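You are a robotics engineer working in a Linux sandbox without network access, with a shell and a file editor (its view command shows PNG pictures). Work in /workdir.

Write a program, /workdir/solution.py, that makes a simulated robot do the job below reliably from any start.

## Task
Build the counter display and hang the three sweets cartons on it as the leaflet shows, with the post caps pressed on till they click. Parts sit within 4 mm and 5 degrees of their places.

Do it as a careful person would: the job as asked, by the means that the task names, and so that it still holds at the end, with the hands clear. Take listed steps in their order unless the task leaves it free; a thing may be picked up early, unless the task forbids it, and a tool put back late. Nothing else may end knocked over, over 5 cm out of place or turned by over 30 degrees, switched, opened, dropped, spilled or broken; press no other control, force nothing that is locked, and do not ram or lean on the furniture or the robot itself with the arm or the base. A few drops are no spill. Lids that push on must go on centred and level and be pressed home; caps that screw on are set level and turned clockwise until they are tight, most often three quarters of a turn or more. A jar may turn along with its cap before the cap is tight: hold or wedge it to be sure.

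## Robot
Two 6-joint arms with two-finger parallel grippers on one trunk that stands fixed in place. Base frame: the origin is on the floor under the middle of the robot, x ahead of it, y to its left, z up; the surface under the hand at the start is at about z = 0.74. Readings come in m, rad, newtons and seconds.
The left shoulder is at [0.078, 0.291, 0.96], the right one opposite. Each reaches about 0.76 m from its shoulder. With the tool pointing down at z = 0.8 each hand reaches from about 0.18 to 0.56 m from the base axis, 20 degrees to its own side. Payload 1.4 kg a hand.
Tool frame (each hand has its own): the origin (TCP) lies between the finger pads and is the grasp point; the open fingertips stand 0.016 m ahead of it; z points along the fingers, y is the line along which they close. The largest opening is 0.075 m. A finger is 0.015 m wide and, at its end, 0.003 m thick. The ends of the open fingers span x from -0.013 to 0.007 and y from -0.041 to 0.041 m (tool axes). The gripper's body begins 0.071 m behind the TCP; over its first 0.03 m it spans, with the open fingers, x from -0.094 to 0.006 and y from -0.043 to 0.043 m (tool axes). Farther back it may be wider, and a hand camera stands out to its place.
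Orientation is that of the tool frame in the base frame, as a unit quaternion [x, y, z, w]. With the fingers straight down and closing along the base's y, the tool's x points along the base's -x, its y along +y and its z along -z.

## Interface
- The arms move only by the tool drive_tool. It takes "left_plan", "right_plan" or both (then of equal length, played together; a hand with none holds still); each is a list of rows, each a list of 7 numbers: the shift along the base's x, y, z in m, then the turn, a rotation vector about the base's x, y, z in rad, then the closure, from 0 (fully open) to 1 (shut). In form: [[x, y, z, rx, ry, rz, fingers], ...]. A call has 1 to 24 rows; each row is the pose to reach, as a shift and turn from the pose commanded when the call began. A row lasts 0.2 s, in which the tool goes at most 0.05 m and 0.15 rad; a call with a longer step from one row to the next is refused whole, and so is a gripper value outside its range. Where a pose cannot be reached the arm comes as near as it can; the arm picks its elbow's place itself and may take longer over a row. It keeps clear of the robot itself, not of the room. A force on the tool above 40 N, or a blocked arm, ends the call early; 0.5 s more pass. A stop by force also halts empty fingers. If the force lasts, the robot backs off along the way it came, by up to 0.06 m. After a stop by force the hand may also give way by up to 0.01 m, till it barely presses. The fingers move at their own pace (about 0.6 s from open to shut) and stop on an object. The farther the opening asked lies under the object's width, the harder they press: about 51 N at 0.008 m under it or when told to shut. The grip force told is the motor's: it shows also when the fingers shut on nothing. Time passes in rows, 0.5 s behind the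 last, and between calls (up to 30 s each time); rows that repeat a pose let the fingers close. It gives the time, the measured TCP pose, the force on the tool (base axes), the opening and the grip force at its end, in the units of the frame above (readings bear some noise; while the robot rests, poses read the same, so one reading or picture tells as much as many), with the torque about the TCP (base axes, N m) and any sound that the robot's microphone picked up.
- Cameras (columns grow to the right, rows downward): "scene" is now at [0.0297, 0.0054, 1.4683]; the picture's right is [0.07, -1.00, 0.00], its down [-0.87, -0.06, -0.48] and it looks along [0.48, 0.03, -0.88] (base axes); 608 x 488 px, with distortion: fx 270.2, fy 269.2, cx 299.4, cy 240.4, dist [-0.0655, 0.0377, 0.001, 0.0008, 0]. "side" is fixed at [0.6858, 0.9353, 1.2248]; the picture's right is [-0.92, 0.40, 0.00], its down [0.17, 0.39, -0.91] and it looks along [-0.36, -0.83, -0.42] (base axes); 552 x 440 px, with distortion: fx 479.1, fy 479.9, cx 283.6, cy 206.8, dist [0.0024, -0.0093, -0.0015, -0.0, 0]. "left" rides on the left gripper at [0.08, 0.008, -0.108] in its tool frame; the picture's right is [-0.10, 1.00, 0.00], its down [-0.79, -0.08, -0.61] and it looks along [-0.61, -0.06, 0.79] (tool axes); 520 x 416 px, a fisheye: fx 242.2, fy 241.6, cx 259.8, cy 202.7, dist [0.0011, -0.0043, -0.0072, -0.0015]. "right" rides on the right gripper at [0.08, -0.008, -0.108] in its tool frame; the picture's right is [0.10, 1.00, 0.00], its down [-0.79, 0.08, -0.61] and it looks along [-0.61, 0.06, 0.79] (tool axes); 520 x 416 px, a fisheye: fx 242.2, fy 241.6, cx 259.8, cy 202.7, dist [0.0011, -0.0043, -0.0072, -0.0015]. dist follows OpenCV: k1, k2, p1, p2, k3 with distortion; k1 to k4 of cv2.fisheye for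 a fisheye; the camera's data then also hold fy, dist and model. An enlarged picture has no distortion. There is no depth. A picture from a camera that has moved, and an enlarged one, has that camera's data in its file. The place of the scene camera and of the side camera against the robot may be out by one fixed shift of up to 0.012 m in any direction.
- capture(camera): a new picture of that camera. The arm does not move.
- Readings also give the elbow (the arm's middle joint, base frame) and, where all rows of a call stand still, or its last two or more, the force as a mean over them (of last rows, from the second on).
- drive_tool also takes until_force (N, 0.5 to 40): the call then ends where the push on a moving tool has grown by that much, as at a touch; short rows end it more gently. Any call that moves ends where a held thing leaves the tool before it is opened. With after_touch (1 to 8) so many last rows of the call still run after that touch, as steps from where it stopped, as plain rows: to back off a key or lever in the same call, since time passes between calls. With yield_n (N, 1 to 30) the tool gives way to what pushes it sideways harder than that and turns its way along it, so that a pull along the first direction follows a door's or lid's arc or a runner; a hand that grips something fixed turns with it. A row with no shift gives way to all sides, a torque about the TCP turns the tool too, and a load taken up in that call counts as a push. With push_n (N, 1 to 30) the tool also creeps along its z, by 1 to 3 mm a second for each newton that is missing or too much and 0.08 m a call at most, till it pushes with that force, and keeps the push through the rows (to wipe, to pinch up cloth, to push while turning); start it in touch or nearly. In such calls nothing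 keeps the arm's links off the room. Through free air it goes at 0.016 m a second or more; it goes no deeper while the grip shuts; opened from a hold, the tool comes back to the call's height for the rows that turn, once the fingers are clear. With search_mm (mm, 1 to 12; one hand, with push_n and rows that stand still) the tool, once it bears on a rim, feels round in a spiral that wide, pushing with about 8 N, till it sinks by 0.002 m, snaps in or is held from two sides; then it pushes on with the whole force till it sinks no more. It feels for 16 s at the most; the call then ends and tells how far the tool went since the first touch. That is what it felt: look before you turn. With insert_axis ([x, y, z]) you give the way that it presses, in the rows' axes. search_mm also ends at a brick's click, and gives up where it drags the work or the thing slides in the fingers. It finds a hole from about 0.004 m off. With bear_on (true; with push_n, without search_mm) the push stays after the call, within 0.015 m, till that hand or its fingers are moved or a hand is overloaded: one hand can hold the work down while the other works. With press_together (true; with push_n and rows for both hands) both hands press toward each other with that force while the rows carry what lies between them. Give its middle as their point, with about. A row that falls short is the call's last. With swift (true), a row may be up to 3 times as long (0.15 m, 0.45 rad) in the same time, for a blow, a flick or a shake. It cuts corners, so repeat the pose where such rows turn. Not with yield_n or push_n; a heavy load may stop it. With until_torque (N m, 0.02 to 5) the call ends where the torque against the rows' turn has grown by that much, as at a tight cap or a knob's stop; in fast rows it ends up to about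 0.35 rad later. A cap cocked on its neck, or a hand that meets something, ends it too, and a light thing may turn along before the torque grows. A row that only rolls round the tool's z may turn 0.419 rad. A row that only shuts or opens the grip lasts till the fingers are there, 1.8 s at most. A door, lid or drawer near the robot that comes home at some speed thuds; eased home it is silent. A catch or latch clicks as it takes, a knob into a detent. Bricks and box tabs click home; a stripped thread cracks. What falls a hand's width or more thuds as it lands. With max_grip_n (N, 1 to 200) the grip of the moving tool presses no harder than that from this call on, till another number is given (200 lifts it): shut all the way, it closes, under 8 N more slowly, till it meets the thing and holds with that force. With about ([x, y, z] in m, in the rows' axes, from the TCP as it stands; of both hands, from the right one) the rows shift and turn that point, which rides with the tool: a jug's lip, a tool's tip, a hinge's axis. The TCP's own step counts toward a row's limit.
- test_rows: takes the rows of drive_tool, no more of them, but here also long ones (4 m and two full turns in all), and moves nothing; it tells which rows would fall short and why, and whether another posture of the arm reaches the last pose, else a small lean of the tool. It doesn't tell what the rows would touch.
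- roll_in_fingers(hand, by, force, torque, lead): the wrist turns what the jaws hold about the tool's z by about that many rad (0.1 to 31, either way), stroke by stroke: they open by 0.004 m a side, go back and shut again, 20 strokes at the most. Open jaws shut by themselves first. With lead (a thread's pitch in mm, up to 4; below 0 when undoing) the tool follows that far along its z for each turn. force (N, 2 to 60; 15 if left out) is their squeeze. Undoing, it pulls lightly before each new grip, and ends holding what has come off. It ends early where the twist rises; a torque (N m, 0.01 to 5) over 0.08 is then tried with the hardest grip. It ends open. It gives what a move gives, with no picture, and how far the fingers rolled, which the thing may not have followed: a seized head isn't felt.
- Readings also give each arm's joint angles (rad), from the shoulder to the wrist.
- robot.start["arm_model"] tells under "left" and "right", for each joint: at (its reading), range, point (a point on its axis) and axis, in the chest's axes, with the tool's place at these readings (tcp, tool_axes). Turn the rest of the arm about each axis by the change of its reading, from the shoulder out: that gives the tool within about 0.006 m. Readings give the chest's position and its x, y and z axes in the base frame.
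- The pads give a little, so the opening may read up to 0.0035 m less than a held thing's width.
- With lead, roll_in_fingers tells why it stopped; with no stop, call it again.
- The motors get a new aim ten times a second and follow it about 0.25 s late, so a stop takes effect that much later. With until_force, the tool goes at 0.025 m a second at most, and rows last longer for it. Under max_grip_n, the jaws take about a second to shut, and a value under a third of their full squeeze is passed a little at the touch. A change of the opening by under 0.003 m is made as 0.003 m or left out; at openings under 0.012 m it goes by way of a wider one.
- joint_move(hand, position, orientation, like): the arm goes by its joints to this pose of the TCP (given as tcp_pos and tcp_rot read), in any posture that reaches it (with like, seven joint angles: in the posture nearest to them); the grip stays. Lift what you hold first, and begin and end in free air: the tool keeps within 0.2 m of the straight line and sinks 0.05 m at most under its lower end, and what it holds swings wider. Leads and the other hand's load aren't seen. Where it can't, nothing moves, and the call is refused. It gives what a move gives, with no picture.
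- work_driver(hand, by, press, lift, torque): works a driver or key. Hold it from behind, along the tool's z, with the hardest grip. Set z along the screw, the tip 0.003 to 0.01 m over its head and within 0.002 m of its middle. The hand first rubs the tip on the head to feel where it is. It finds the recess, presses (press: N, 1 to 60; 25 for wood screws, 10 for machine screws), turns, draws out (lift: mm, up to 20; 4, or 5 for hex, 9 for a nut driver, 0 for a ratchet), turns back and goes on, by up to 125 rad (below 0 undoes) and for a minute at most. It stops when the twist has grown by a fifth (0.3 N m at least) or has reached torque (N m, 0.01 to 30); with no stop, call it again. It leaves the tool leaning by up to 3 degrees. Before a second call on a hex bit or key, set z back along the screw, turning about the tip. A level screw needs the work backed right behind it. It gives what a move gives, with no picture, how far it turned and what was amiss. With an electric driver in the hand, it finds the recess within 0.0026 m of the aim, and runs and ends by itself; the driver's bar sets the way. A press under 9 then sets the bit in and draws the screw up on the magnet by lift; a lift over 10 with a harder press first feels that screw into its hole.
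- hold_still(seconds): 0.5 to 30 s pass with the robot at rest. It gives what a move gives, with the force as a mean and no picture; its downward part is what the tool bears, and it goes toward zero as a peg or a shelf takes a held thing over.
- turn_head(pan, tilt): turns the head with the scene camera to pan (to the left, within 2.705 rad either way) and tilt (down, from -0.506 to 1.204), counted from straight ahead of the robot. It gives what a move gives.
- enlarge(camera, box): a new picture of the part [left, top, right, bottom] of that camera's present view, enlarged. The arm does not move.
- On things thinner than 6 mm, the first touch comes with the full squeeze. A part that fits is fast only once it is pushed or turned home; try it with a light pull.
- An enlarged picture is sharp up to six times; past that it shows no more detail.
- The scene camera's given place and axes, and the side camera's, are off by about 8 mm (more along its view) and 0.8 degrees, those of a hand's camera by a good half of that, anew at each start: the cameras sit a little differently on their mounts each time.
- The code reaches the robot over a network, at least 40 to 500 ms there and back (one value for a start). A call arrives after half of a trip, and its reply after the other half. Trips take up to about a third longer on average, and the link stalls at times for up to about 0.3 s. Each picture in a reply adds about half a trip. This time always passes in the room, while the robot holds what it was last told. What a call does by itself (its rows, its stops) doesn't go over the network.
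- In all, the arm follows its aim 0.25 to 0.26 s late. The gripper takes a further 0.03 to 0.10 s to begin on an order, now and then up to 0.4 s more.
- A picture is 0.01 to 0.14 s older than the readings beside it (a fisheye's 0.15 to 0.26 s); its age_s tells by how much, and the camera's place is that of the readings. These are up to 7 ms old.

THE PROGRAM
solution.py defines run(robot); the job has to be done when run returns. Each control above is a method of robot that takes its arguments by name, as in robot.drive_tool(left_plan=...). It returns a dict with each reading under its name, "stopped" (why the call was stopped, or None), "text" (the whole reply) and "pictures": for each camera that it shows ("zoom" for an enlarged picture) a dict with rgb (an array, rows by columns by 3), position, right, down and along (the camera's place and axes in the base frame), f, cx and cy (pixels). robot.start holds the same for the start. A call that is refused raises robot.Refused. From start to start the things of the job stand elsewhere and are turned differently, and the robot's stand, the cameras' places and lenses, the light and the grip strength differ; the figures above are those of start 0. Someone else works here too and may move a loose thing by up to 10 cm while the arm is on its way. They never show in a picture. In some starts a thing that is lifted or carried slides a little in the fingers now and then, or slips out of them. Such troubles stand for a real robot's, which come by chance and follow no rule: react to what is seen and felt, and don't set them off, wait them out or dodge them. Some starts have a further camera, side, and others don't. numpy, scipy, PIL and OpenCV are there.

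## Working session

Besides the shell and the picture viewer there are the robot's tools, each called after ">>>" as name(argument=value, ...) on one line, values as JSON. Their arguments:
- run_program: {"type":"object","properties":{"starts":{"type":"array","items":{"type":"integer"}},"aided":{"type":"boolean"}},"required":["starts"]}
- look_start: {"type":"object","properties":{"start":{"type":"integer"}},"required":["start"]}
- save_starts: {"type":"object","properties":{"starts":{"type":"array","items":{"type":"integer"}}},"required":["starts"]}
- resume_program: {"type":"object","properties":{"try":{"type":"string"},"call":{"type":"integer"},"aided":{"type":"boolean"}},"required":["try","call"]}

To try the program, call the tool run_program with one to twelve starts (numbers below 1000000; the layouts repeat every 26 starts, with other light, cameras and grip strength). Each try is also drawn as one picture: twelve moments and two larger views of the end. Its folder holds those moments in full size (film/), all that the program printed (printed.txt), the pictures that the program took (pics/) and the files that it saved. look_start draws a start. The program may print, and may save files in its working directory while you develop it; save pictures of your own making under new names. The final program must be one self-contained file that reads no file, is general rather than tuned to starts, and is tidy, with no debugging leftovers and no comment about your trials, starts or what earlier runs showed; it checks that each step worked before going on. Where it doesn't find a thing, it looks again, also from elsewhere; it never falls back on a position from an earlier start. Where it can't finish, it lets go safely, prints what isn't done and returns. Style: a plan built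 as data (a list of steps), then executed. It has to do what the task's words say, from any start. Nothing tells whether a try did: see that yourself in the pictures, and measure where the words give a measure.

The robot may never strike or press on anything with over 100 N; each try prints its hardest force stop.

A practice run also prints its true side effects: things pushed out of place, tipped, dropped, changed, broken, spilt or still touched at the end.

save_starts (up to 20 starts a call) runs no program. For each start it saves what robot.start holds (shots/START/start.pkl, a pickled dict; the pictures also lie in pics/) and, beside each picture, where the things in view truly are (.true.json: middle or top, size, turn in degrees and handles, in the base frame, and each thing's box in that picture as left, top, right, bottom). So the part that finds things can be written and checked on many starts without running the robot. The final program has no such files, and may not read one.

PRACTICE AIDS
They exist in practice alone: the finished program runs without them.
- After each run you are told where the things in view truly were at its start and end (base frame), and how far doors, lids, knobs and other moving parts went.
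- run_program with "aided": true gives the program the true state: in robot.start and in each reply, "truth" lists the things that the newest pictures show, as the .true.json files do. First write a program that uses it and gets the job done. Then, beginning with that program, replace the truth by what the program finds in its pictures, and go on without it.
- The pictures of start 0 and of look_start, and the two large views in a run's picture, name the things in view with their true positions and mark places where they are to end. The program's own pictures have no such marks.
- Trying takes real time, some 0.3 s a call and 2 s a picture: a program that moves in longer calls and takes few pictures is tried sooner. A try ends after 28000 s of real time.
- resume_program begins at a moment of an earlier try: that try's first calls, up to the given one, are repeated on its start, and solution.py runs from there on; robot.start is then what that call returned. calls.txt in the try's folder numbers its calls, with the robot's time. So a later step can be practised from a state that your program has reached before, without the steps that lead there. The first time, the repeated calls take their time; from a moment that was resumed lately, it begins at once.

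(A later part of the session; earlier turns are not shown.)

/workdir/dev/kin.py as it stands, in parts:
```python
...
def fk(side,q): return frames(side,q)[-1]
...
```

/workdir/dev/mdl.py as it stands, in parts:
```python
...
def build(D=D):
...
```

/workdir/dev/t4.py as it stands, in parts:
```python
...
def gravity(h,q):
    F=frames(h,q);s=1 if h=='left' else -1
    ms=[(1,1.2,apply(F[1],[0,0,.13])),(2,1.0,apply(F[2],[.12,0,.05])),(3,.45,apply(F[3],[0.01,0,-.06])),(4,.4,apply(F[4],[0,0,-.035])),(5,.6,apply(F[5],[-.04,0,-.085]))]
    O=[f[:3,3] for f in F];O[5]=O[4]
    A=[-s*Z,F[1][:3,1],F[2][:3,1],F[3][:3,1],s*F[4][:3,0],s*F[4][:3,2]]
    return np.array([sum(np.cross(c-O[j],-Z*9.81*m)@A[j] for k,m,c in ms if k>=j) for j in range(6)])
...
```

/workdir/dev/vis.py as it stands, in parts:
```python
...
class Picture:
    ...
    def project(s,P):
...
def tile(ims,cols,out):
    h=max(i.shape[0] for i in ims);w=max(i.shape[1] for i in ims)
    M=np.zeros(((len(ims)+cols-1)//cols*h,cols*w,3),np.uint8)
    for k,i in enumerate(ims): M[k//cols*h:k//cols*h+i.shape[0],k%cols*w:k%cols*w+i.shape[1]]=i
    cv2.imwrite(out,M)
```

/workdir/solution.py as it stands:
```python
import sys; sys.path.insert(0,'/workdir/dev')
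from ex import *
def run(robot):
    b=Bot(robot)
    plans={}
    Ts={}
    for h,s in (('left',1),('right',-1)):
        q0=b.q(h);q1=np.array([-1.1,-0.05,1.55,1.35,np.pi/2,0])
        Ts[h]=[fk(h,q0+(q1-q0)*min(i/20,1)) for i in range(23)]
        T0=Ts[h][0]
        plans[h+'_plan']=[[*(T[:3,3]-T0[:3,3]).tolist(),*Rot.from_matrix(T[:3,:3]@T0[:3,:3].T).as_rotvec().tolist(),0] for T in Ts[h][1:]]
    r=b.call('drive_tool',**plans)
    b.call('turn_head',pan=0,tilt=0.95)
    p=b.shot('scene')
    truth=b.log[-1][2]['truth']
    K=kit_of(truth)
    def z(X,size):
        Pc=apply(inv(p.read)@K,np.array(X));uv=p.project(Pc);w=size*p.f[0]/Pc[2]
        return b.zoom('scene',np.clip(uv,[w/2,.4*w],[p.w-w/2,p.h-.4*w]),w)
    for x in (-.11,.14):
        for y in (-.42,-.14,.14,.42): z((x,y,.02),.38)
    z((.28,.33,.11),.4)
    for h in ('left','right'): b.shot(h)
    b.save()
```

>>> run_program(starts=[26,27,28,29,30,31,32,33,34], aided=true)

```text
start 26: the program ran to its end; ended at 11 s after 14 calls; force stops 0; side effects: none; picture: runs/008_start26/film.png
truly, at the start (base frame, m): grooved post middle [0.51, -0.15, 0.874], turned -90.0 degrees; grooved post middle [0.51, -0.24, 0.874], turned -90.0 degrees; plain pegboard middle [0.385, 0.395, 0.784], turned -90.0 degrees; notched pegboard middle [0.475, 0.395, 0.791], turned -90.0 degrees; header sign middle [0.295, 0.395, 0.774], turned -90.0 degrees; display hook middle [0.388, -0.14, 0.781], turned -90.0 degrees; red sweets carton middle [0.247, -0.093, 0.797], turned 167.0 degrees; display hook middle [0.388, -0.21, 0.781], turned -90.0 degrees; yellow sweets carton middle [0.225, -0.247, 0.797], turned -20.0 degrees; display hook middle [0.388, -0.28, 0.781], turned -90.0 degrees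; pink sweets carton middle [0.265, -0.363, 0.797], turned 104.0 degrees; post cap middle [0.212, 0.353, 0.757], turned 118.0 degrees; post cap middle [0.521, 0.086, 0.757], turned 89.0 degrees; stand board middle [0.385, 0.08, 0.769], turned -90.0 degrees; stand foot middle [0.415, 0.08, 0.771], turned -90.0 degrees
truly, at the end (base frame, m): grooved post middle [0.51, -0.15, 0.874], turned -90.0 degrees; grooved post middle [0.51, -0.24, 0.874], turned -90.0 degrees; plain pegboard middle [0.385, 0.395, 0.784], turned -90.0 degrees; notched pegboard middle [0.475, 0.395, 0.791], turned -90.0 degrees; header sign middle [0.295, 0.395, 0.774], turned -90.0 degrees; display hook middle [0.388, -0.14, 0.781], turned -90.0 degrees; red sweets carton middle [0.247, -0.093, 0.797], turned 167.0 degrees; display hook middle [0.388, -0.21, 0.781], turned -90.0 degrees; yellow sweets carton middle [0.225, -0.247, 0.797], turned -20.0 degrees; display hook middle [0.388, -0.28, 0.781], turned -90.0 degrees; pink sweets carton middle [0.265, -0.363, 0.797], turned 104.0 degrees; post cap middle [0.212, 0.353, 0.757], turned 118.0 degrees; post cap middle [0.521, 0.086, 0.757], turned 89.0 degrees

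start 27: the program ran to its end; ended at 8 s after 14 calls; force stops 0; side effects: none; picture: runs/008_start27/film.png
truly, at the start (base frame, m): grooved post middle [0.56, -0.15, 0.874], turned -90.0 degrees; grooved post middle [0.56, -0.24, 0.874], turned -90.0 degrees; plain pegboard middle [0.435, 0.395, 0.784], turned -90.0 degrees; notched pegboard middle [0.525, 0.395, 0.791], turned -90.0 degrees; header sign middle [0.345, 0.395, 0.774], turned -90.0 degrees; display hook middle [0.438, -0.14, 0.781], turned -90.0 degrees; red sweets carton middle [0.295, 0.19, 0.797], turned 35.0 degrees; display hook middle [0.438, -0.21, 0.781], turned -90.0 degrees; yellow sweets carton middle [0.351, -0.086, 0.797], turned 59.0 degrees; display hook middle [0.438, -0.28, 0.781], turned -90.0 degrees; pink sweets carton middle [0.42, -0.447, 0.757], turned 17.0 degrees; post cap middle [0.299, 0.426, 0.757], turned -103.0 degrees; post cap middle [0.288, -0.047, 0.757], turned -103.0 degrees; stand board middle [0.435, 0.08, 0.769], turned -90.0 degrees; stand foot middle [0.465, 0.08, 0.771], turned -90.0 degrees
truly, at the end (base frame, m): grooved post middle [0.56, -0.15, 0.874], turned -90.0 degrees; grooved post middle [0.56, -0.24, 0.874], turned -90.0 degrees; plain pegboard middle [0.435, 0.395, 0.784], turned -90.0 degrees; notched pegboard middle [0.525, 0.395, 0.791], turned -90.0 degrees; header sign middle [0.345, 0.395, 0.774], turned -90.0 degrees; display hook middle [0.438, -0.14, 0.781], turned -90.0 degrees; red sweets carton middle [0.295, 0.19, 0.797], turned 35.0 degrees; display hook middle [0.438, -0.21, 0.781], turned -90.0 degrees; yellow sweets carton middle [0.351, -0.086, 0.797], turned 59.0 degrees; display hook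 middle [0.438, -0.28, 0.781], turned -90.0 degrees; pink sweets carton middle [0.42, -0.447, 0.757], turned 17.0 degrees; post cap middle [0.299, 0.426, 0.757], turned -103.0 degrees; post cap middle [0.288, -0.047, 0.757], turned -103.0 degrees

start 28: the program ran to its end; ended at 9 s after 14 calls; force stops 0; side effects: none; picture: runs/008_start28/film.png
truly, at the start (base frame, m): grooved post middle [0.61, -0.15, 0.874], turned -90.0 degrees; grooved post middle [0.61, -0.24, 0.874], turned -90.0 degrees; plain pegboard middle [0.485, 0.395, 0.784], turned -90.0 degrees; notched pegboard middle [0.575, 0.395, 0.791], turned -90.0 degrees; header sign middle [0.395, 0.395, 0.774], turned -90.0 degrees; display hook middle [0.488, -0.14, 0.781], turned -90.0 degrees; red sweets carton middle [0.41, 0.144, 0.797], turned -95.0 degrees; display hook middle [0.488, -0.21, 0.781], turned -90.0 degrees; yellow sweets carton middle [0.741, -0.229, 0.757], turned 74.0 degrees; display hook middle [0.488, -0.28, 0.781], turned -90.0 degrees; pink sweets carton middle [0.357, -0.115, 0.797], turned -62.0 degrees; post cap middle [0.407, -0.018, 0.757], turned -99.0 degrees; post cap middle [0.366, -0.178, 0.757], turned -135.0 degrees; stand board middle [0.485, 0.08, 0.769], turned -90.0 degrees; stand foot middle [0.515, 0.08, 0.771], turned -90.0 degrees
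truly, at the end (base frame, m): grooved post middle [0.61, -0.15, 0.874], turned -90.0 degrees; grooved post middle [0.61, -0.24, 0.874], turned -90.0 degrees; plain pegboard middle [0.485, 0.395, 0.784], turned -90.0 degrees; notched pegboard middle [0.575, 0.395, 0.791], turned -90.0 degrees; header sign middle [0.395, 0.395, 0.774], turned -90.0 degrees; display hook middle [0.488, -0.14, 0.781], turned -90.0 degrees; red sweets carton middle [0.41, 0.144, 0.797], turned -95.0 degrees; display hook middle [0.488, -0.21, 0.781], turned -90.0 degrees; yellow sweets carton middle [0.741, -0.229, 0.757], turned 74.0 degrees; display hook middle [0.488, -0.28, 0.781], turned -90.0 degrees; pink sweets carton middle [0.357, -0.115, 0.797], turned -62.0 degrees; post cap middle [0.407, -0.018, 0.757], turned -99.0 degrees; post cap middle [0.366, -0.178, 0.757], turned -135.0 degrees

start 29: the program ran to its end; ended at 8 s after 14 calls; force stops 0; side effects: none; picture: runs/008_start29/film.png
truly, at the start (base frame, m): grooved post middle [0.61, -0.15, 0.874], turned -90.0 degrees; grooved post middle [0.61, -0.24, 0.874], turned -90.0 degrees; plain pegboard middle [0.485, 0.395, 0.784], turned -90.0 degrees; notched pegboard middle [0.575, 0.395, 0.791], turned -90.0 degrees; header sign middle [0.395, 0.395, 0.774], turned -90.0 degrees; display hook middle [0.488, -0.14, 0.781], turned -90.0 degrees; red sweets carton middle [0.32, -0.336, 0.797], turned 100.0 degrees; display hook middle [0.488, -0.21, 0.781], turned -90.0 degrees; yellow sweets carton middle [0.409, -0.287, 0.797], turned -116.0 degrees; display hook middle [0.488, -0.28, 0.781], turned -90.0 degrees; pink sweets carton middle [0.362, -0.038, 0.797], turned 61.0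 degrees; post cap middle [0.348, 0.436, 0.757], turned 10.0 degrees; post cap middle [0.664, -0.127, 0.757], turned -67.0 degrees
truly, at the end (base frame, m): grooved post middle [0.61, -0.15, 0.874], turned -90.0 degrees; grooved post middle [0.61, -0.24, 0.874], turned -90.0 degrees; plain pegboard middle [0.485, 0.395, 0.784], turned -90.0 degrees; notched pegboard middle [0.575, 0.395, 0.791], turned -90.0 degrees; header sign middle [0.395, 0.395, 0.774], turned -90.0 degrees; display hook middle [0.488, -0.14, 0.781], turned -90.0 degrees; red sweets carton middle [0.32, -0.336, 0.797], turned 100.0 degrees; display hook middle [0.488, -0.21, 0.781], turned -90.0 degrees; yellow sweets carton middle [0.409, -0.287, 0.797], turned -116.0 degrees; display hook middle [0.488, -0.28, 0.781], turned -90.0 degrees; pink sweets carton middle [0.362, -0.038, 0.797], turned 61.0 degrees; post cap middle [0.348, 0.436, 0.757], turned 10.0 degrees; post cap middle [0.664, -0.127, 0.757], turned -67.0 degrees

start 30: the program ran to its end; ended at 13 s after 14 calls; force stops 0; side effects: none; picture: runs/008_start30/film.png
truly, at the start (base frame, m): grooved post middle [0.51, -0.3, 0.874], turned -90.0 degrees; grooved post middle [0.51, -0.39, 0.874], turned -90.0 degrees; plain pegboard middle [0.385, 0.245, 0.784], turned -90.0 degrees; notched pegboard middle [0.475, 0.245, 0.791], turned -90.0 degrees; header sign middle [0.295, 0.245, 0.774], turned -90.0 degrees; display hook middle [0.388, -0.29, 0.781], turned -90.0 degrees; red sweets carton middle [0.448, -0.501, 0.797], turned -118.0 degrees; display hook middle [0.388, -0.36, 0.781], turned -90.0 degrees; yellow sweets carton middle [0.537, -0.199, 0.797], turned 106.0 degrees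; display hook middle [0.388, -0.43, 0.781], turned -90.0 degrees; pink sweets carton middle [0.315, -0.51, 0.797], turned -65.0 degrees; post cap middle [0.245, -0.064, 0.757], turned -176.0 degrees; post cap middle [0.256, -0.179, 0.757], turned 92.0 degrees; orange lead middle [0.49, 0.574, 0.743]; leaflet middle [0.695, 0.258, 0.873], turned -89.0 degrees
truly, at the end (base frame, m): grooved post middle [0.51, -0.3, 0.874], turned -90.0 degrees; grooved post middle [0.51, -0.39, 0.874], turned -90.0 degrees; plain pegboard middle [0.385, 0.245, 0.784], turned -90.0 degrees; notched pegboard middle [0.475, 0.245, 0.791], turned -90.0 degrees; header sign middle [0.295, 0.245, 0.774], turned -90.0 degrees; display hook middle [0.388, -0.29, 0.781], turned -90.0 degrees; red sweets carton middle [0.448, -0.501, 0.797], turned -118.0 degrees; display hook middle [0.388, -0.36, 0.781], turned -90.0 degrees; yellow sweets carton middle [0.537, -0.199, 0.797], turned 106.0 degrees; display hook middle [0.388, -0.43, 0.781], turned -90.0 degrees; pink sweets carton middle [0.315, -0.51, 0.797], turned -65.0 degrees; post cap middle [0.245, -0.064, 0.757], turned -176.0 degrees; post cap middle [0.256, -0.179, 0.757], turned 92.0 degrees; orange lead middle [0.49, 0.574, 0.743]

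start 31: the program ran to its end; ended at 13 s after 14 calls; force stops 0; side effects: none; picture: runs/008_start31/film.png
truly, at the start (base frame, m): grooved post middle [0.51, -0.15, 0.874], turned -90.0 degrees; grooved post middle [0.51, -0.24, 0.874], turned -90.0 degrees; plain pegboard middle [0.385, 0.395, 0.784], turned -90.0 degrees; notched pegboard middle [0.475, 0.395, 0.791], turned -90.0 degrees; header sign middle [0.295, 0.395, 0.774], turned -90.0 degrees; display hook middle [0.388, -0.14, 0.781], turned -90.0 degrees; red sweets carton middle [0.284, -0.366, 0.797], turned 105.0 degrees; display hook middle [0.388, -0.21, 0.781], turned -90.0 degrees; yellow sweets carton middle [0.224, -0.274, 0.797], turned -35.0 degrees; display hook middle [0.388, -0.28, 0.781], turned -90.0 degrees; pink sweets carton middle [0.502, -0.313, 0.797], turned -97.0 degrees; post cap middle [0.289, 0.23, 0.757], turned 118.0 degrees; post cap middle [0.218, 0.153, 0.757], turned -113.0 degrees; stand board middle [0.385, 0.08, 0.769], turned -90.0 degrees; stand foot middle [0.415, 0.08, 0.771], turned -90.0 degrees
truly, at the end (base frame, m): grooved post middle [0.51, -0.15, 0.874], turned -90.0 degrees; grooved post middle [0.51, -0.24, 0.874], turned -90.0 degrees; plain pegboard middle [0.385, 0.395, 0.784], turned -90.0 degrees; notched pegboard middle [0.475, 0.395, 0.791], turned -90.0 degrees; header sign middle [0.295, 0.395, 0.774], turned -90.0 degrees; display hook middle [0.388, -0.14, 0.781], turned -90.0 degrees; red sweets carton middle [0.284, -0.366, 0.797], turned 105.0 degrees; display hook middle [0.388, -0.21, 0.781], turned -90.0 degrees; yellow sweets carton middle [0.224, -0.274, 0.797], turned -35.0 degrees; display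 hook middle [0.388, -0.28, 0.781], turned -90.0 degrees; pink sweets carton middle [0.502, -0.313, 0.797], turned -97.0 degrees; post cap middle [0.289, 0.23, 0.757], turned 118.0 degrees; post cap middle [0.218, 0.153, 0.757], turned -113.0 degrees

start 32: the program ran to its end; ended at 11 s after 14 calls; force stops 0; side effects: none; picture: runs/008_start32/film.png
truly, at the start (base frame, m): grooved post middle [0.51, -0.15, 0.874], turned -90.0 degrees; grooved post middle [0.51, -0.24, 0.874], turned -90.0 degrees; plain pegboard middle [0.385, 0.395, 0.784], turned -90.0 degrees; notched pegboard middle [0.475, 0.395, 0.791], turned -90.0 degrees; header sign middle [0.295, 0.395, 0.774], turned -90.0 degrees; display hook middle [0.388, -0.14, 0.781], turned -90.0 degrees; red sweets carton middle [0.274, 0.002, 0.797], turned -138.0 degrees; display hook middle [0.388, -0.21, 0.781], turned -90.0 degrees; yellow sweets carton middle [0.291, -0.078, 0.797], turned -61.0 degrees; display hook middle [0.388, -0.28, 0.781], turned -90.0 degrees; pink sweets carton middle [0.267, -0.353, 0.797], turned 2.0 degrees; post cap middle [0.213, -0.083, 0.757], turned -140.0 degrees; post cap middle [0.581, -0.02, 0.752], turned -79.0 degrees; stand board middle [0.385, 0.08, 0.769], turned -90.0 degrees; stand foot middle [0.415, 0.08, 0.771], turned -90.0 degrees
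truly, at the end (base frame, m): grooved post middle [0.51, -0.15, 0.874], turned -90.0 degrees; grooved post middle [0.51, -0.24, 0.874], turned -90.0 degrees; plain pegboard middle [0.385, 0.395, 0.784], turned -90.0 degrees; notched pegboard middle [0.475, 0.395, 0.791], turned -90.0 degrees; header sign middle [0.295, 0.395, 0.774], turned -90.0 degrees; display hook middle [0.388, -0.14, 0.781], turned -90.0 degrees; red sweets carton middle [0.274, 0.002, 0.797], turned -138.0 degrees; display hook middle [0.388, -0.21, 0.781], turned -90.0 degrees; yellow sweets carton middle [0.291, -0.078, 0.797], turned -61.0 degrees; display hook middle [0.388, -0.28, 0.781], turned -90.0 degrees; pink sweets carton middle [0.267, -0.353, 0.797], turned 2.0 degrees; post cap middle [0.213, -0.083, 0.757], turned -140.0 degrees; post cap middle [0.581, -0.02, 0.752], turned -79.0 degrees

start 33: the program ran to its end; ended at 9 s after 14 calls; force stops 0; side effects: none; picture: runs/008_start33/film.png
truly, at the start (base frame, m): grooved post middle [0.51, -0.15, 0.874], turned -90.0 degrees; grooved post middle [0.51, -0.24, 0.874], turned -90.0 degrees; plain pegboard middle [0.385, 0.395, 0.784], turned -90.0 degrees; notched pegboard middle [0.475, 0.395, 0.791], turned -90.0 degrees; header sign middle [0.295, 0.395, 0.774], turned -90.0 degrees; display hook middle [0.388, -0.14, 0.781], turned -90.0 degrees; red sweets carton middle [0.246, -0.052, 0.797], turned 55.0 degrees; display hook middle [0.388, -0.21, 0.781], turned -90.0 degrees; yellow sweets carton middle [0.357, -0.326, 0.797], turned 6.0 degrees; display hook middle [0.388, -0.28, 0.781], turned -90.0 degrees; pink sweets carton middle [0.525, -0.316, 0.797], turned -159.0 degrees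; post cap middle [0.187, 0.374, 0.752], turned 87.0 degrees; post cap middle [0.479, -0.196, 0.757], turned -37.0 degrees; stand board middle [0.385, 0.08, 0.769], turned -90.0 degrees; stand foot middle [0.415, 0.08, 0.771], turned -90.0 degrees
truly, at the end (base frame, m): grooved post middle [0.51, -0.15, 0.874], turned -90.0 degrees; grooved post middle [0.51, -0.24, 0.874], turned -90.0 degrees; plain pegboard middle [0.385, 0.395, 0.784], turned -90.0 degrees; notched pegboard middle [0.475, 0.395, 0.791], turned -90.0 degrees; header sign middle [0.295, 0.395, 0.774], turned -90.0 degrees; display hook middle [0.388, -0.14, 0.781], turned -90.0 degrees; red sweets carton middle [0.246, -0.052, 0.797], turned 55.0 degrees; display hook middle [0.388, -0.21, 0.781], turned -90.0 degrees; yellow sweets carton middle [0.357, -0.326, 0.797], turned 6.0 degrees; display hook middle [0.388, -0.28, 0.781], turned -90.0 degrees; pink sweets carton middle [0.525, -0.316, 0.797], turned -159.0 degrees; post cap middle [0.187, 0.374, 0.752], turned 87.0 degrees; post cap middle [0.479, -0.196, 0.757], turned -37.0 degrees

start 34: the program ran to its end; ended at 9 s after 14 calls; force stops 0; side effects: none; picture: runs/008_start34/film.png
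truly, at the start (base frame, m): grooved post middle [0.61, -0.1, 0.874], turned -90.0 degrees; grooved post middle [0.61, -0.19, 0.874], turned -90.0 degrees; plain pegboard middle [0.485, 0.445, 0.784], turned -90.0 degrees; notched pegboard middle [0.575, 0.445, 0.791], turned -90.0 degrees; header sign middle [0.395, 0.445, 0.774], turned -90.0 degrees; display hook middle [0.488, -0.09, 0.781], turned -90.0 degrees; red sweets carton middle [0.403, -0.08, 0.797], turned -18.0 degrees; display hook middle [0.488, -0.16, 0.781], turned -90.0 degrees; yellow sweets carton middle [0.393, 0.054, 0.797], turned -150.0 degrees; display hook middle [0.488, -0.23, 0.781], turned -90.0 degrees; pink sweets carton middle [0.571, -0.28, 0.797], turned 152.0 degrees; post cap middle [0.371, -0.025, 0.757], turned -91.0 degrees; post cap middle [0.301, 0.246, 0.755], turned 53.0 degrees; stand board middle [0.485, 0.13, 0.769], turned -90.0 degrees; stand foot middle [0.515, 0.13, 0.771], turned -90.0 degrees
truly, at the end (base frame, m): grooved post middle [0.61, -0.1, 0.874], turned -90.0 degrees; grooved post middle [0.61, -0.19, 0.874], turned -90.0 degrees; plain pegboard middle [0.485, 0.445, 0.784], turned -90.0 degrees; notched pegboard middle [0.575, 0.445, 0.791], turned -90.0 degrees; header sign middle [0.395, 0.445, 0.774], turned -90.0 degrees; display hook middle [0.488, -0.09, 0.781], turned -90.0 degrees; red sweets carton middle [0.403, -0.08, 0.797], turned -18.0 degrees; display hook middle [0.488, -0.16, 0.781], turned -90.0 degrees; yellow sweets carton middle [0.393, 0.054, 0.797], turned -150.0 degrees; display hook middle [0.488, -0.23, 0.781], turned -90.0 degrees; pink sweets carton middle [0.571, -0.28, 0.797], turned 152.0 degrees; post cap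 middle [0.371, -0.025, 0.757], turned -91.0 degrees; post cap middle [0.301, 0.246, 0.755], turned 53.0 degrees
```

```bash
cd /workdir; ls runs/008_start26/pics/*.png; python - <<'E'
import cv2,numpy as np,sys
sys.path.insert(0,'dev')
from vis import tile
ims=[]
for s in range(26,35):
    im=cv2.imread(f'runs/008_start{s}/pics/012_zoom.png');ims.append(cv2.resize(im,(608,488)))
tile(ims,3,'/tmp/a.png')
E
```

```text
runs/008_start26/pics/000_left.png
runs/008_start26/pics/000_right.png
runs/008_start26/pics/000_scene.png
runs/008_start26/pics/000_side.png
runs/008_start26/pics/004_scene.png
runs/008_start26/pics/005_zoom.png
runs/008_start26/pics/006_zoom.png
runs/008_start26/pics/007_zoom.png
runs/008_start26/pics/008_zoom.png
runs/008_start26/pics/009_zoom.png
runs/008_start26/pics/010_zoom.png
runs/008_start26/pics/011_zoom.png
runs/008_start26/pics/012_zoom.png
runs/008_start26/pics/013_zoom.png
runs/008_start26/pics/014_left.png
runs/008_start26/pics/015_right.png
```

View /tmp/a.png

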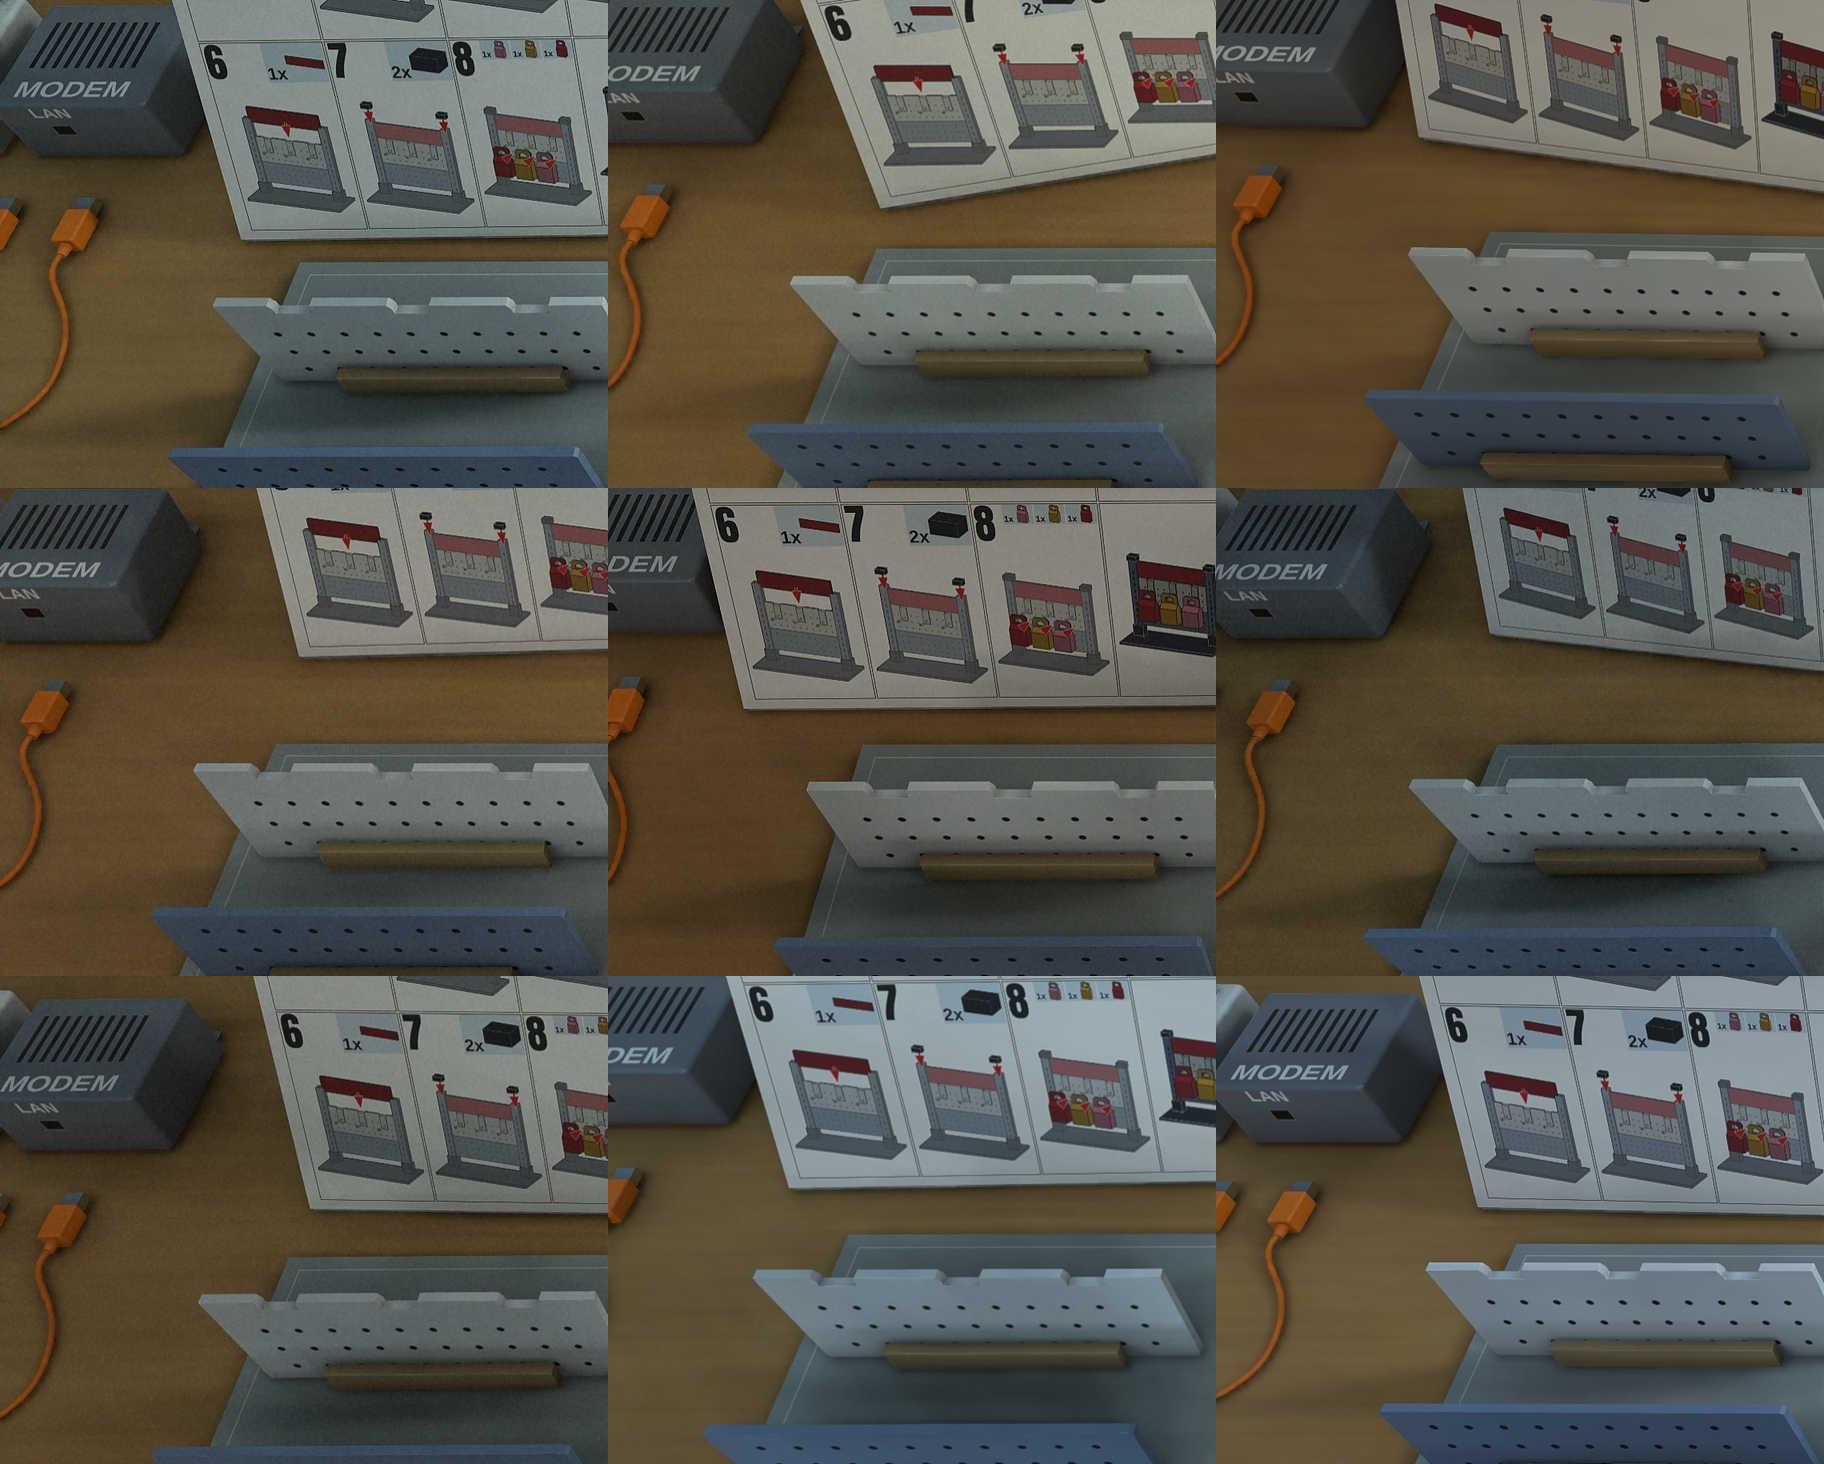

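```bash
cd /workdir; python - <<'E'
import cv2,numpy as np,sys
sys.path.insert(0,'dev')
from vis import tile
ims=[]
for s in range(26,35):
    im=cv2.imread(f'runs/008_start{s}/pics/004_scene.png');ims.append((255*(im[40:420]/255.)**.75).astype(np.uint8))
tile(ims,3,'/tmp/a.png')
E
```

```text
(no output)
```

View /tmp/a.png

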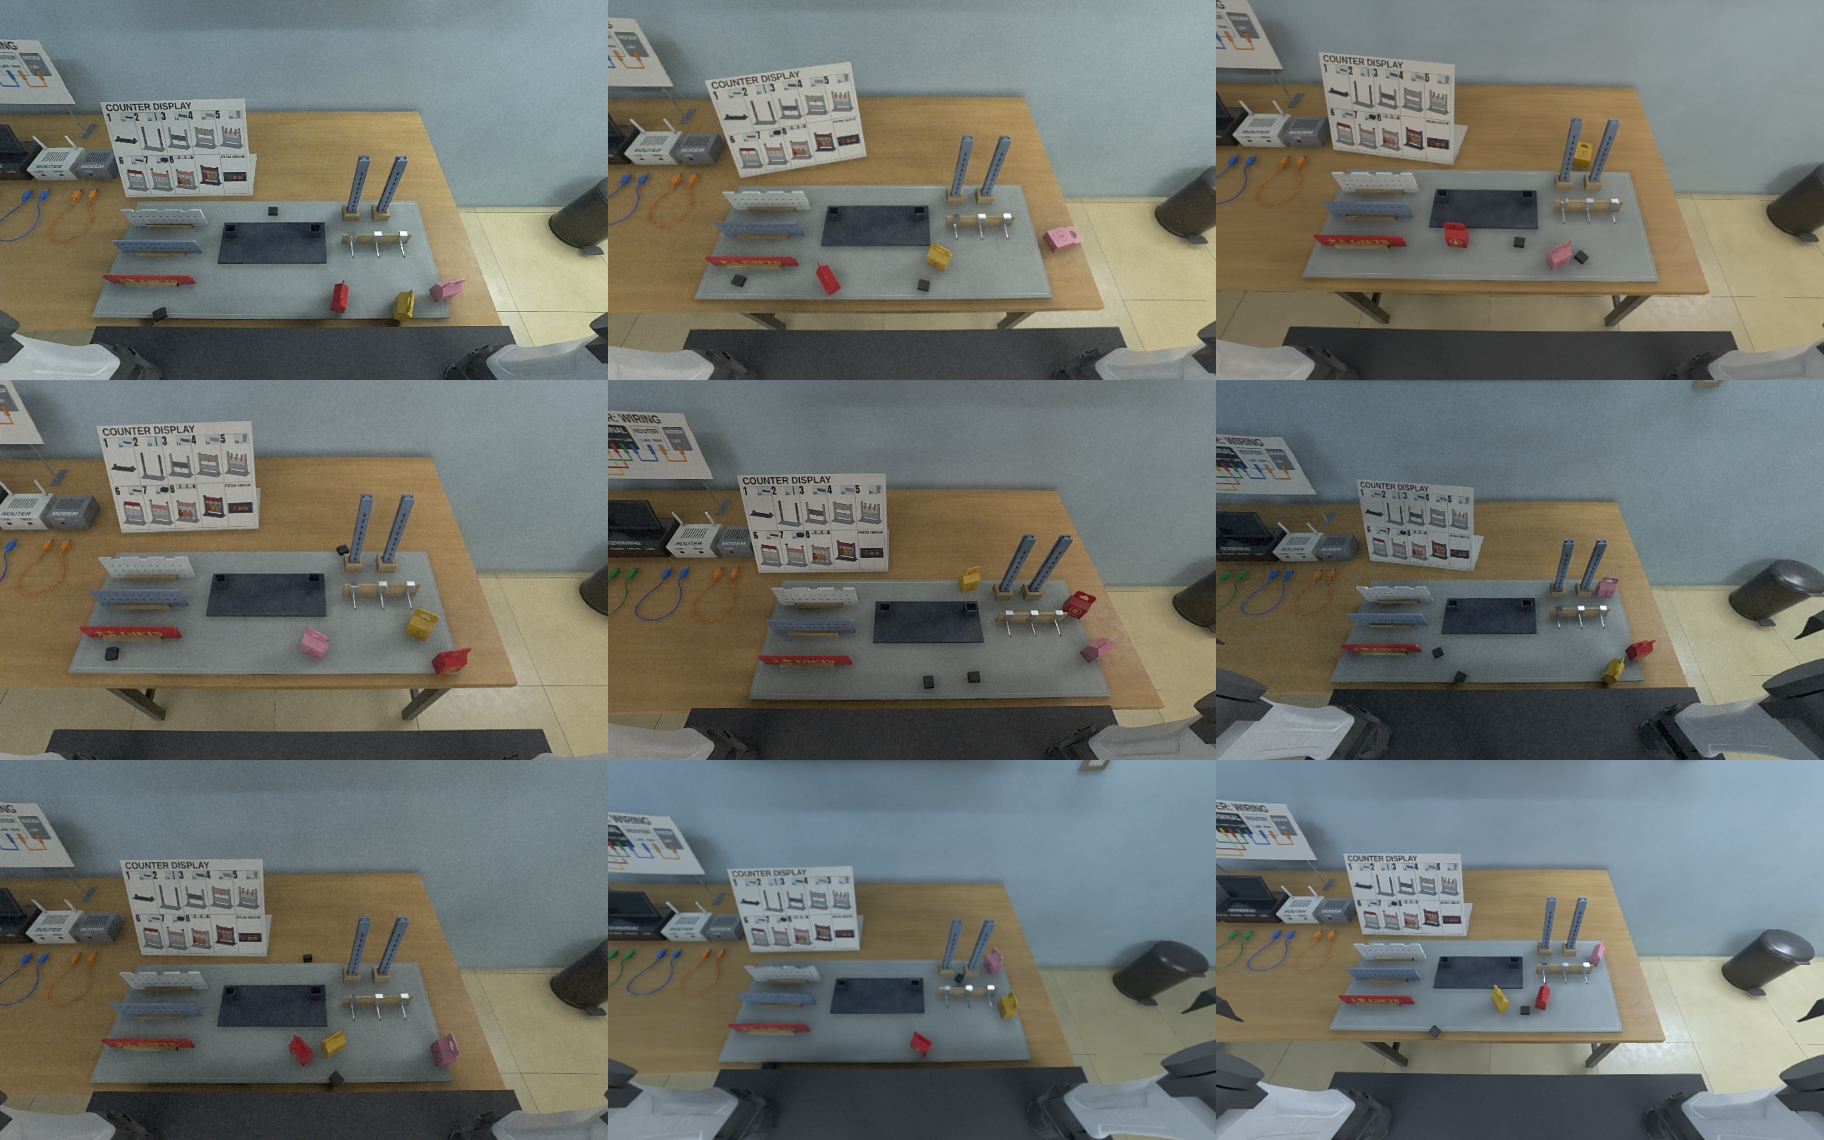

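```bash
mkdir -p /workdir/src; cd /workdir
cat > src/a_geometry.py <<'E'
"""Builds the counter display of the leaflet and hangs the three sweets cartons on it.

All planning is done in the kit frame: origin under the middle of the stand's foot, on the mat,
x away from the robot, z up. Parts are measured in mm and kept in m.
"""
import itertools
from dataclasses import dataclass, field, replace

import cv2
import numpy as np
from scipy.sparse.csgraph import dijkstra
from scipy.spatial import ConvexHull
from scipy.spatial.transform import Rotation

# ---------------------------------------------------------------- geometry

X, Y, Z = np.eye(3)
MM = 0.001
DEG = np.pi / 180
HANDS = ("left", "right")
norm = np.linalg.norm


def unit(v):
    return np.asarray(v, float) / norm(v, axis=-1, keepdims=True)


def rot(axis, angle):
    """Turn about a unit axis; an array of angles gives an array of matrices."""
    K = np.array([[0, -axis[2], axis[1]], [axis[2], 0, -axis[0]], [-axis[1], axis[0], 0]], float)
    a = np.asarray(angle, float)[..., None, None]
    return np.eye(3) + np.sin(a) * K + (1 - np.cos(a)) * (K @ K)


def pose(p=(0, 0, 0), R=np.eye(3)):
    p = np.asarray(p, float)
    T = np.zeros(np.broadcast_shapes(p.shape[:-1], R.shape[:-2]) + (4, 4))
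    T[..., :3, :3], T[..., :3, 3], T[..., 3, 3] = R, p, 1
    return T


def at(x=0, y=0, z=0, R=np.eye(3)):
    return pose(np.array([x, y, z]) * MM, R)


def turn(axis, degrees):
    return pose(R=rot(axis, np.asarray(degrees) * DEG))


def inv(T):
    R = np.swapaxes(T[..., :3, :3], -1, -2)
    return pose(-(R @ T[..., :3, 3:])[..., 0], R)


def apply(T, P):
    P = np.asarray(P, float)
    shift = T[..., :3, 3] if P.ndim == 1 else T[..., None, :3, 3]
    return P @ np.swapaxes(T[..., :3, :3], -1, -2) + shift


def twist(d):
    return pose(d[..., :3], Rotation.from_rotvec(d[..., 3:]).as_matrix())


def untwist(T):
    return np.concatenate([T[..., :3, 3], Rotation.from_matrix(T[..., :3, :3]).as_rotvec()], -1)


def step_between(A, B):
    """Shift and turn from pose A to pose B, in the outer frame's axes."""
    return untwist(pose(B[..., :3, 3] - A[..., :3, 3], B[..., :3, :3] @ np.swapaxes(A[..., :3, :3], -1, -2)))


def straight(A, B, shift=0.02, angle=0.12):
    """Poses on the straight way from A to B, with B but without A."""
    d = step_between(A, B)
    n = int(max(norm(d[:3]) / shift, norm(d[3:]) / angle)) + 1
    D = twist(d * np.arange(1, n + 1)[:, None] / n)
    return pose(A[:3, 3] + D[:, :3, 3], D[:, :3, :3] @ A[:3, :3])


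# ---------------------------------------------------------------- arms

DOWN = np.diag([-1.0, 1, -1])
JOINT_LOW = np.array([-2.583, -1.5359, 0.035, -1.5359, 0.035, -2.0595])
JOINT_HIGH = np.array([3.019, 2.0595, 3.054, 1.5359, 3.1067, 2.0595])
UPPER, FOREARM, WRIST = 0.264, np.array([0.245, 0, 0.06]), 0.074
FORE_ANGLE = np.arctan2(FOREARM[2], FOREARM[0])
WRIST_TO_TCP = np.array([0.044, 0, 0.1663])
PARKED = np.array([-1.1, -0.05, 1.55, 1.35, np.pi / 2, 0])


def links(side, q):
    """Frames of the six links in the shoulder's frame; the last is the tool's. side: 1 left, -1 right."""
    q = np.moveaxis(q, -1, 0)
    steps = (pose(R=rot(Z, -side * q[0])),
             pose([0.02, 0, 0], rot(Y, q[1])),
             pose([0, 0, UPPER], rot(Y, q[2] - np.pi / 2)),
             pose(FOREARM, rot(Y, q[3] - np.pi / 2)),
             pose([0, 0, -WRIST], rot(X, side * (q[4] - np.pi / 2))),
             pose(R=rot(Z, side * q[5]) @ DOWN) @ pose(WRIST_TO_TCP))
    return list(itertools.accumulate(steps, np.matmul))


def joints_for(side, T):
    """Joint angles for tool poses in the shoulder's frame. Out of reach, the elbow is left straight."""
    R = T[..., :3, :3]
    W = T[..., :3, 3] - R @ WRIST_TO_TCP
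    azimuth = np.arctan2(W[..., 1], W[..., 0])
    R = rot(Z, -azimuth) @ R
    pitch, yaw = np.arctan2(R[..., 0, 2], -R[..., 2, 2]), np.arcsin(np.clip(R[..., 1, 2], -1, 1))
    out = np.hypot(W[..., 0], W[..., 1]) - 0.02 - WRIST * np.sin(pitch)
    up = W[..., 2] + WRIST * np.cos(pitch)
    far = np.hypot(out, up)
    shoulder = np.arctan2(out, up) - np.arccos(np.clip((UPPER**2 + far**2 - FOREARM @ FOREARM) / (2 * UPPER * far), -1, 1))
    lean = FORE_ANGLE - np.arctan2(up - UPPER * np.cos(shoulder), out - UPPER * np.sin(shoulder))
    M = rot(X, -yaw) @ rot(Y, pitch) @ R @ DOWN
    return np.stack([-side * azimuth, shoulder, lean - shoulder + np.pi / 2, np.pi / 2 - pitch - lean,
                     np.pi / 2 + side * yaw, side * np.arctan2(M[..., 1, 0], M[..., 0, 0])], -1)


def gravity_load(side, q):
    """Torque of the arm's own weight about each joint."""
    F = links(side, q)
    masses = ((1, 1.2, [0, 0, 0.13]), (2, 1.0, [0.12, 0, 0.05]), (3, 0.45, [0.01, 0, -0.06]),
              (4, 0.4, [0, 0, -0.035]), (5, 0.6, [-0.04, 0, -0.085]))
    axes = (-side * Z, F[1][:3, 1], F[2][:3, 1], F[3][:3, 1], side * F[4][:3, 0], side * F[4][:3, 2])
    load = np.zeros(6)
    for link, mass, centre in masses:
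        for j in range(link + 1):
            r = apply(F[link], centre) - F[min(j, 4)][:3, 3]
            load[j] += 9.81 * mass * (r[0] * axes[j][1] - r[1] * axes[j][0])
    return load
E
cat > /tmp/ov.py <<'E'
import sys,pickle;sys.path[:0]=['/workdir/dev','/workdir/src']
import vis,kin
from a_geometry import *
q=np.random.uniform([-1,0,.5,-1,.5,-2],[1,1,2,1,2.5,2],(4,6))
print(abs(joints_for(-1,links(-1,q)[-1])-q).max(), abs(pose([.06,-.3,.96])@links(-1,q[0])[-1]-kin.fk('right',q[0])).max())
import t4;print(t4.gravity('left',q[0]),gravity_load(1,q[0]))
def row(a,b,n,r): return [(*p,r) for p in np.linspace(a,b,n)]
BALLS={0:row((0,0,-30),(10,0,10),2,62),1:row((0,0,50),(0,0,264),6,46),2:row((35,0,55),(215,0,60),6,38),3:row((0,0,0),(0,0,0),1,46)+row((35,0,-74),(70,0,-74),2,38)+[(40,0,-25,40)],4:row((0,0,0),(0,0,-50),3,36)}
ims=[]
for st,cam in ((0,'side'),(0,'scene'),(3,'side'),(5,'side'),(19,'scene'),(22,'side')):
    s=pickle.load(open(f'/workdir/shots/{st}/start.pkl','rb'))
    if cam not in s['pictures']: continue
    p=vis.Picture(s['pictures'][cam]);im=(255*(p.rgb[:,:,::-1]/255.)**.6).astype(np.uint8).copy()
    for h,sd in (('left',1),('right',-1)):
        q=np.array(s[h+'_joint angles'])[[0,1,3,4,5,6]];F=links(sd,q)
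        for k,bs in BALLS.items():
            for b in bs:
                P=apply(inv(p.read)@pose([.06,.3*sd,.96])@F[k],np.array(b[:3])*MM)
                if P[2]>.05: cv2.circle(im,tuple(int(v) for v in p.project(P)),int(b[3]*MM*p.f[0]/P[2]),(0,255,0),1)
    P=np.array([(x,y,z) for x in (.15,) for z in (.83,.92) for y in np.linspace(-.42,.42,40)])
    for uv in p.project(apply(inv(p.read),P)): cv2.circle(im,tuple(int(v) for v in uv),1,(0,0,255),-1)
    ims.append(im)
vis.tile(ims,3,'/tmp/a.png')
E
python /tmp/ov.py
```

```text
6.661338147750939e-16 2.220446049250313e-16
[ 0.    9.8   6.37  1.52  0.05 -0.02] [ 0.    9.8   6.37  1.52  0.05 -0.02]
```

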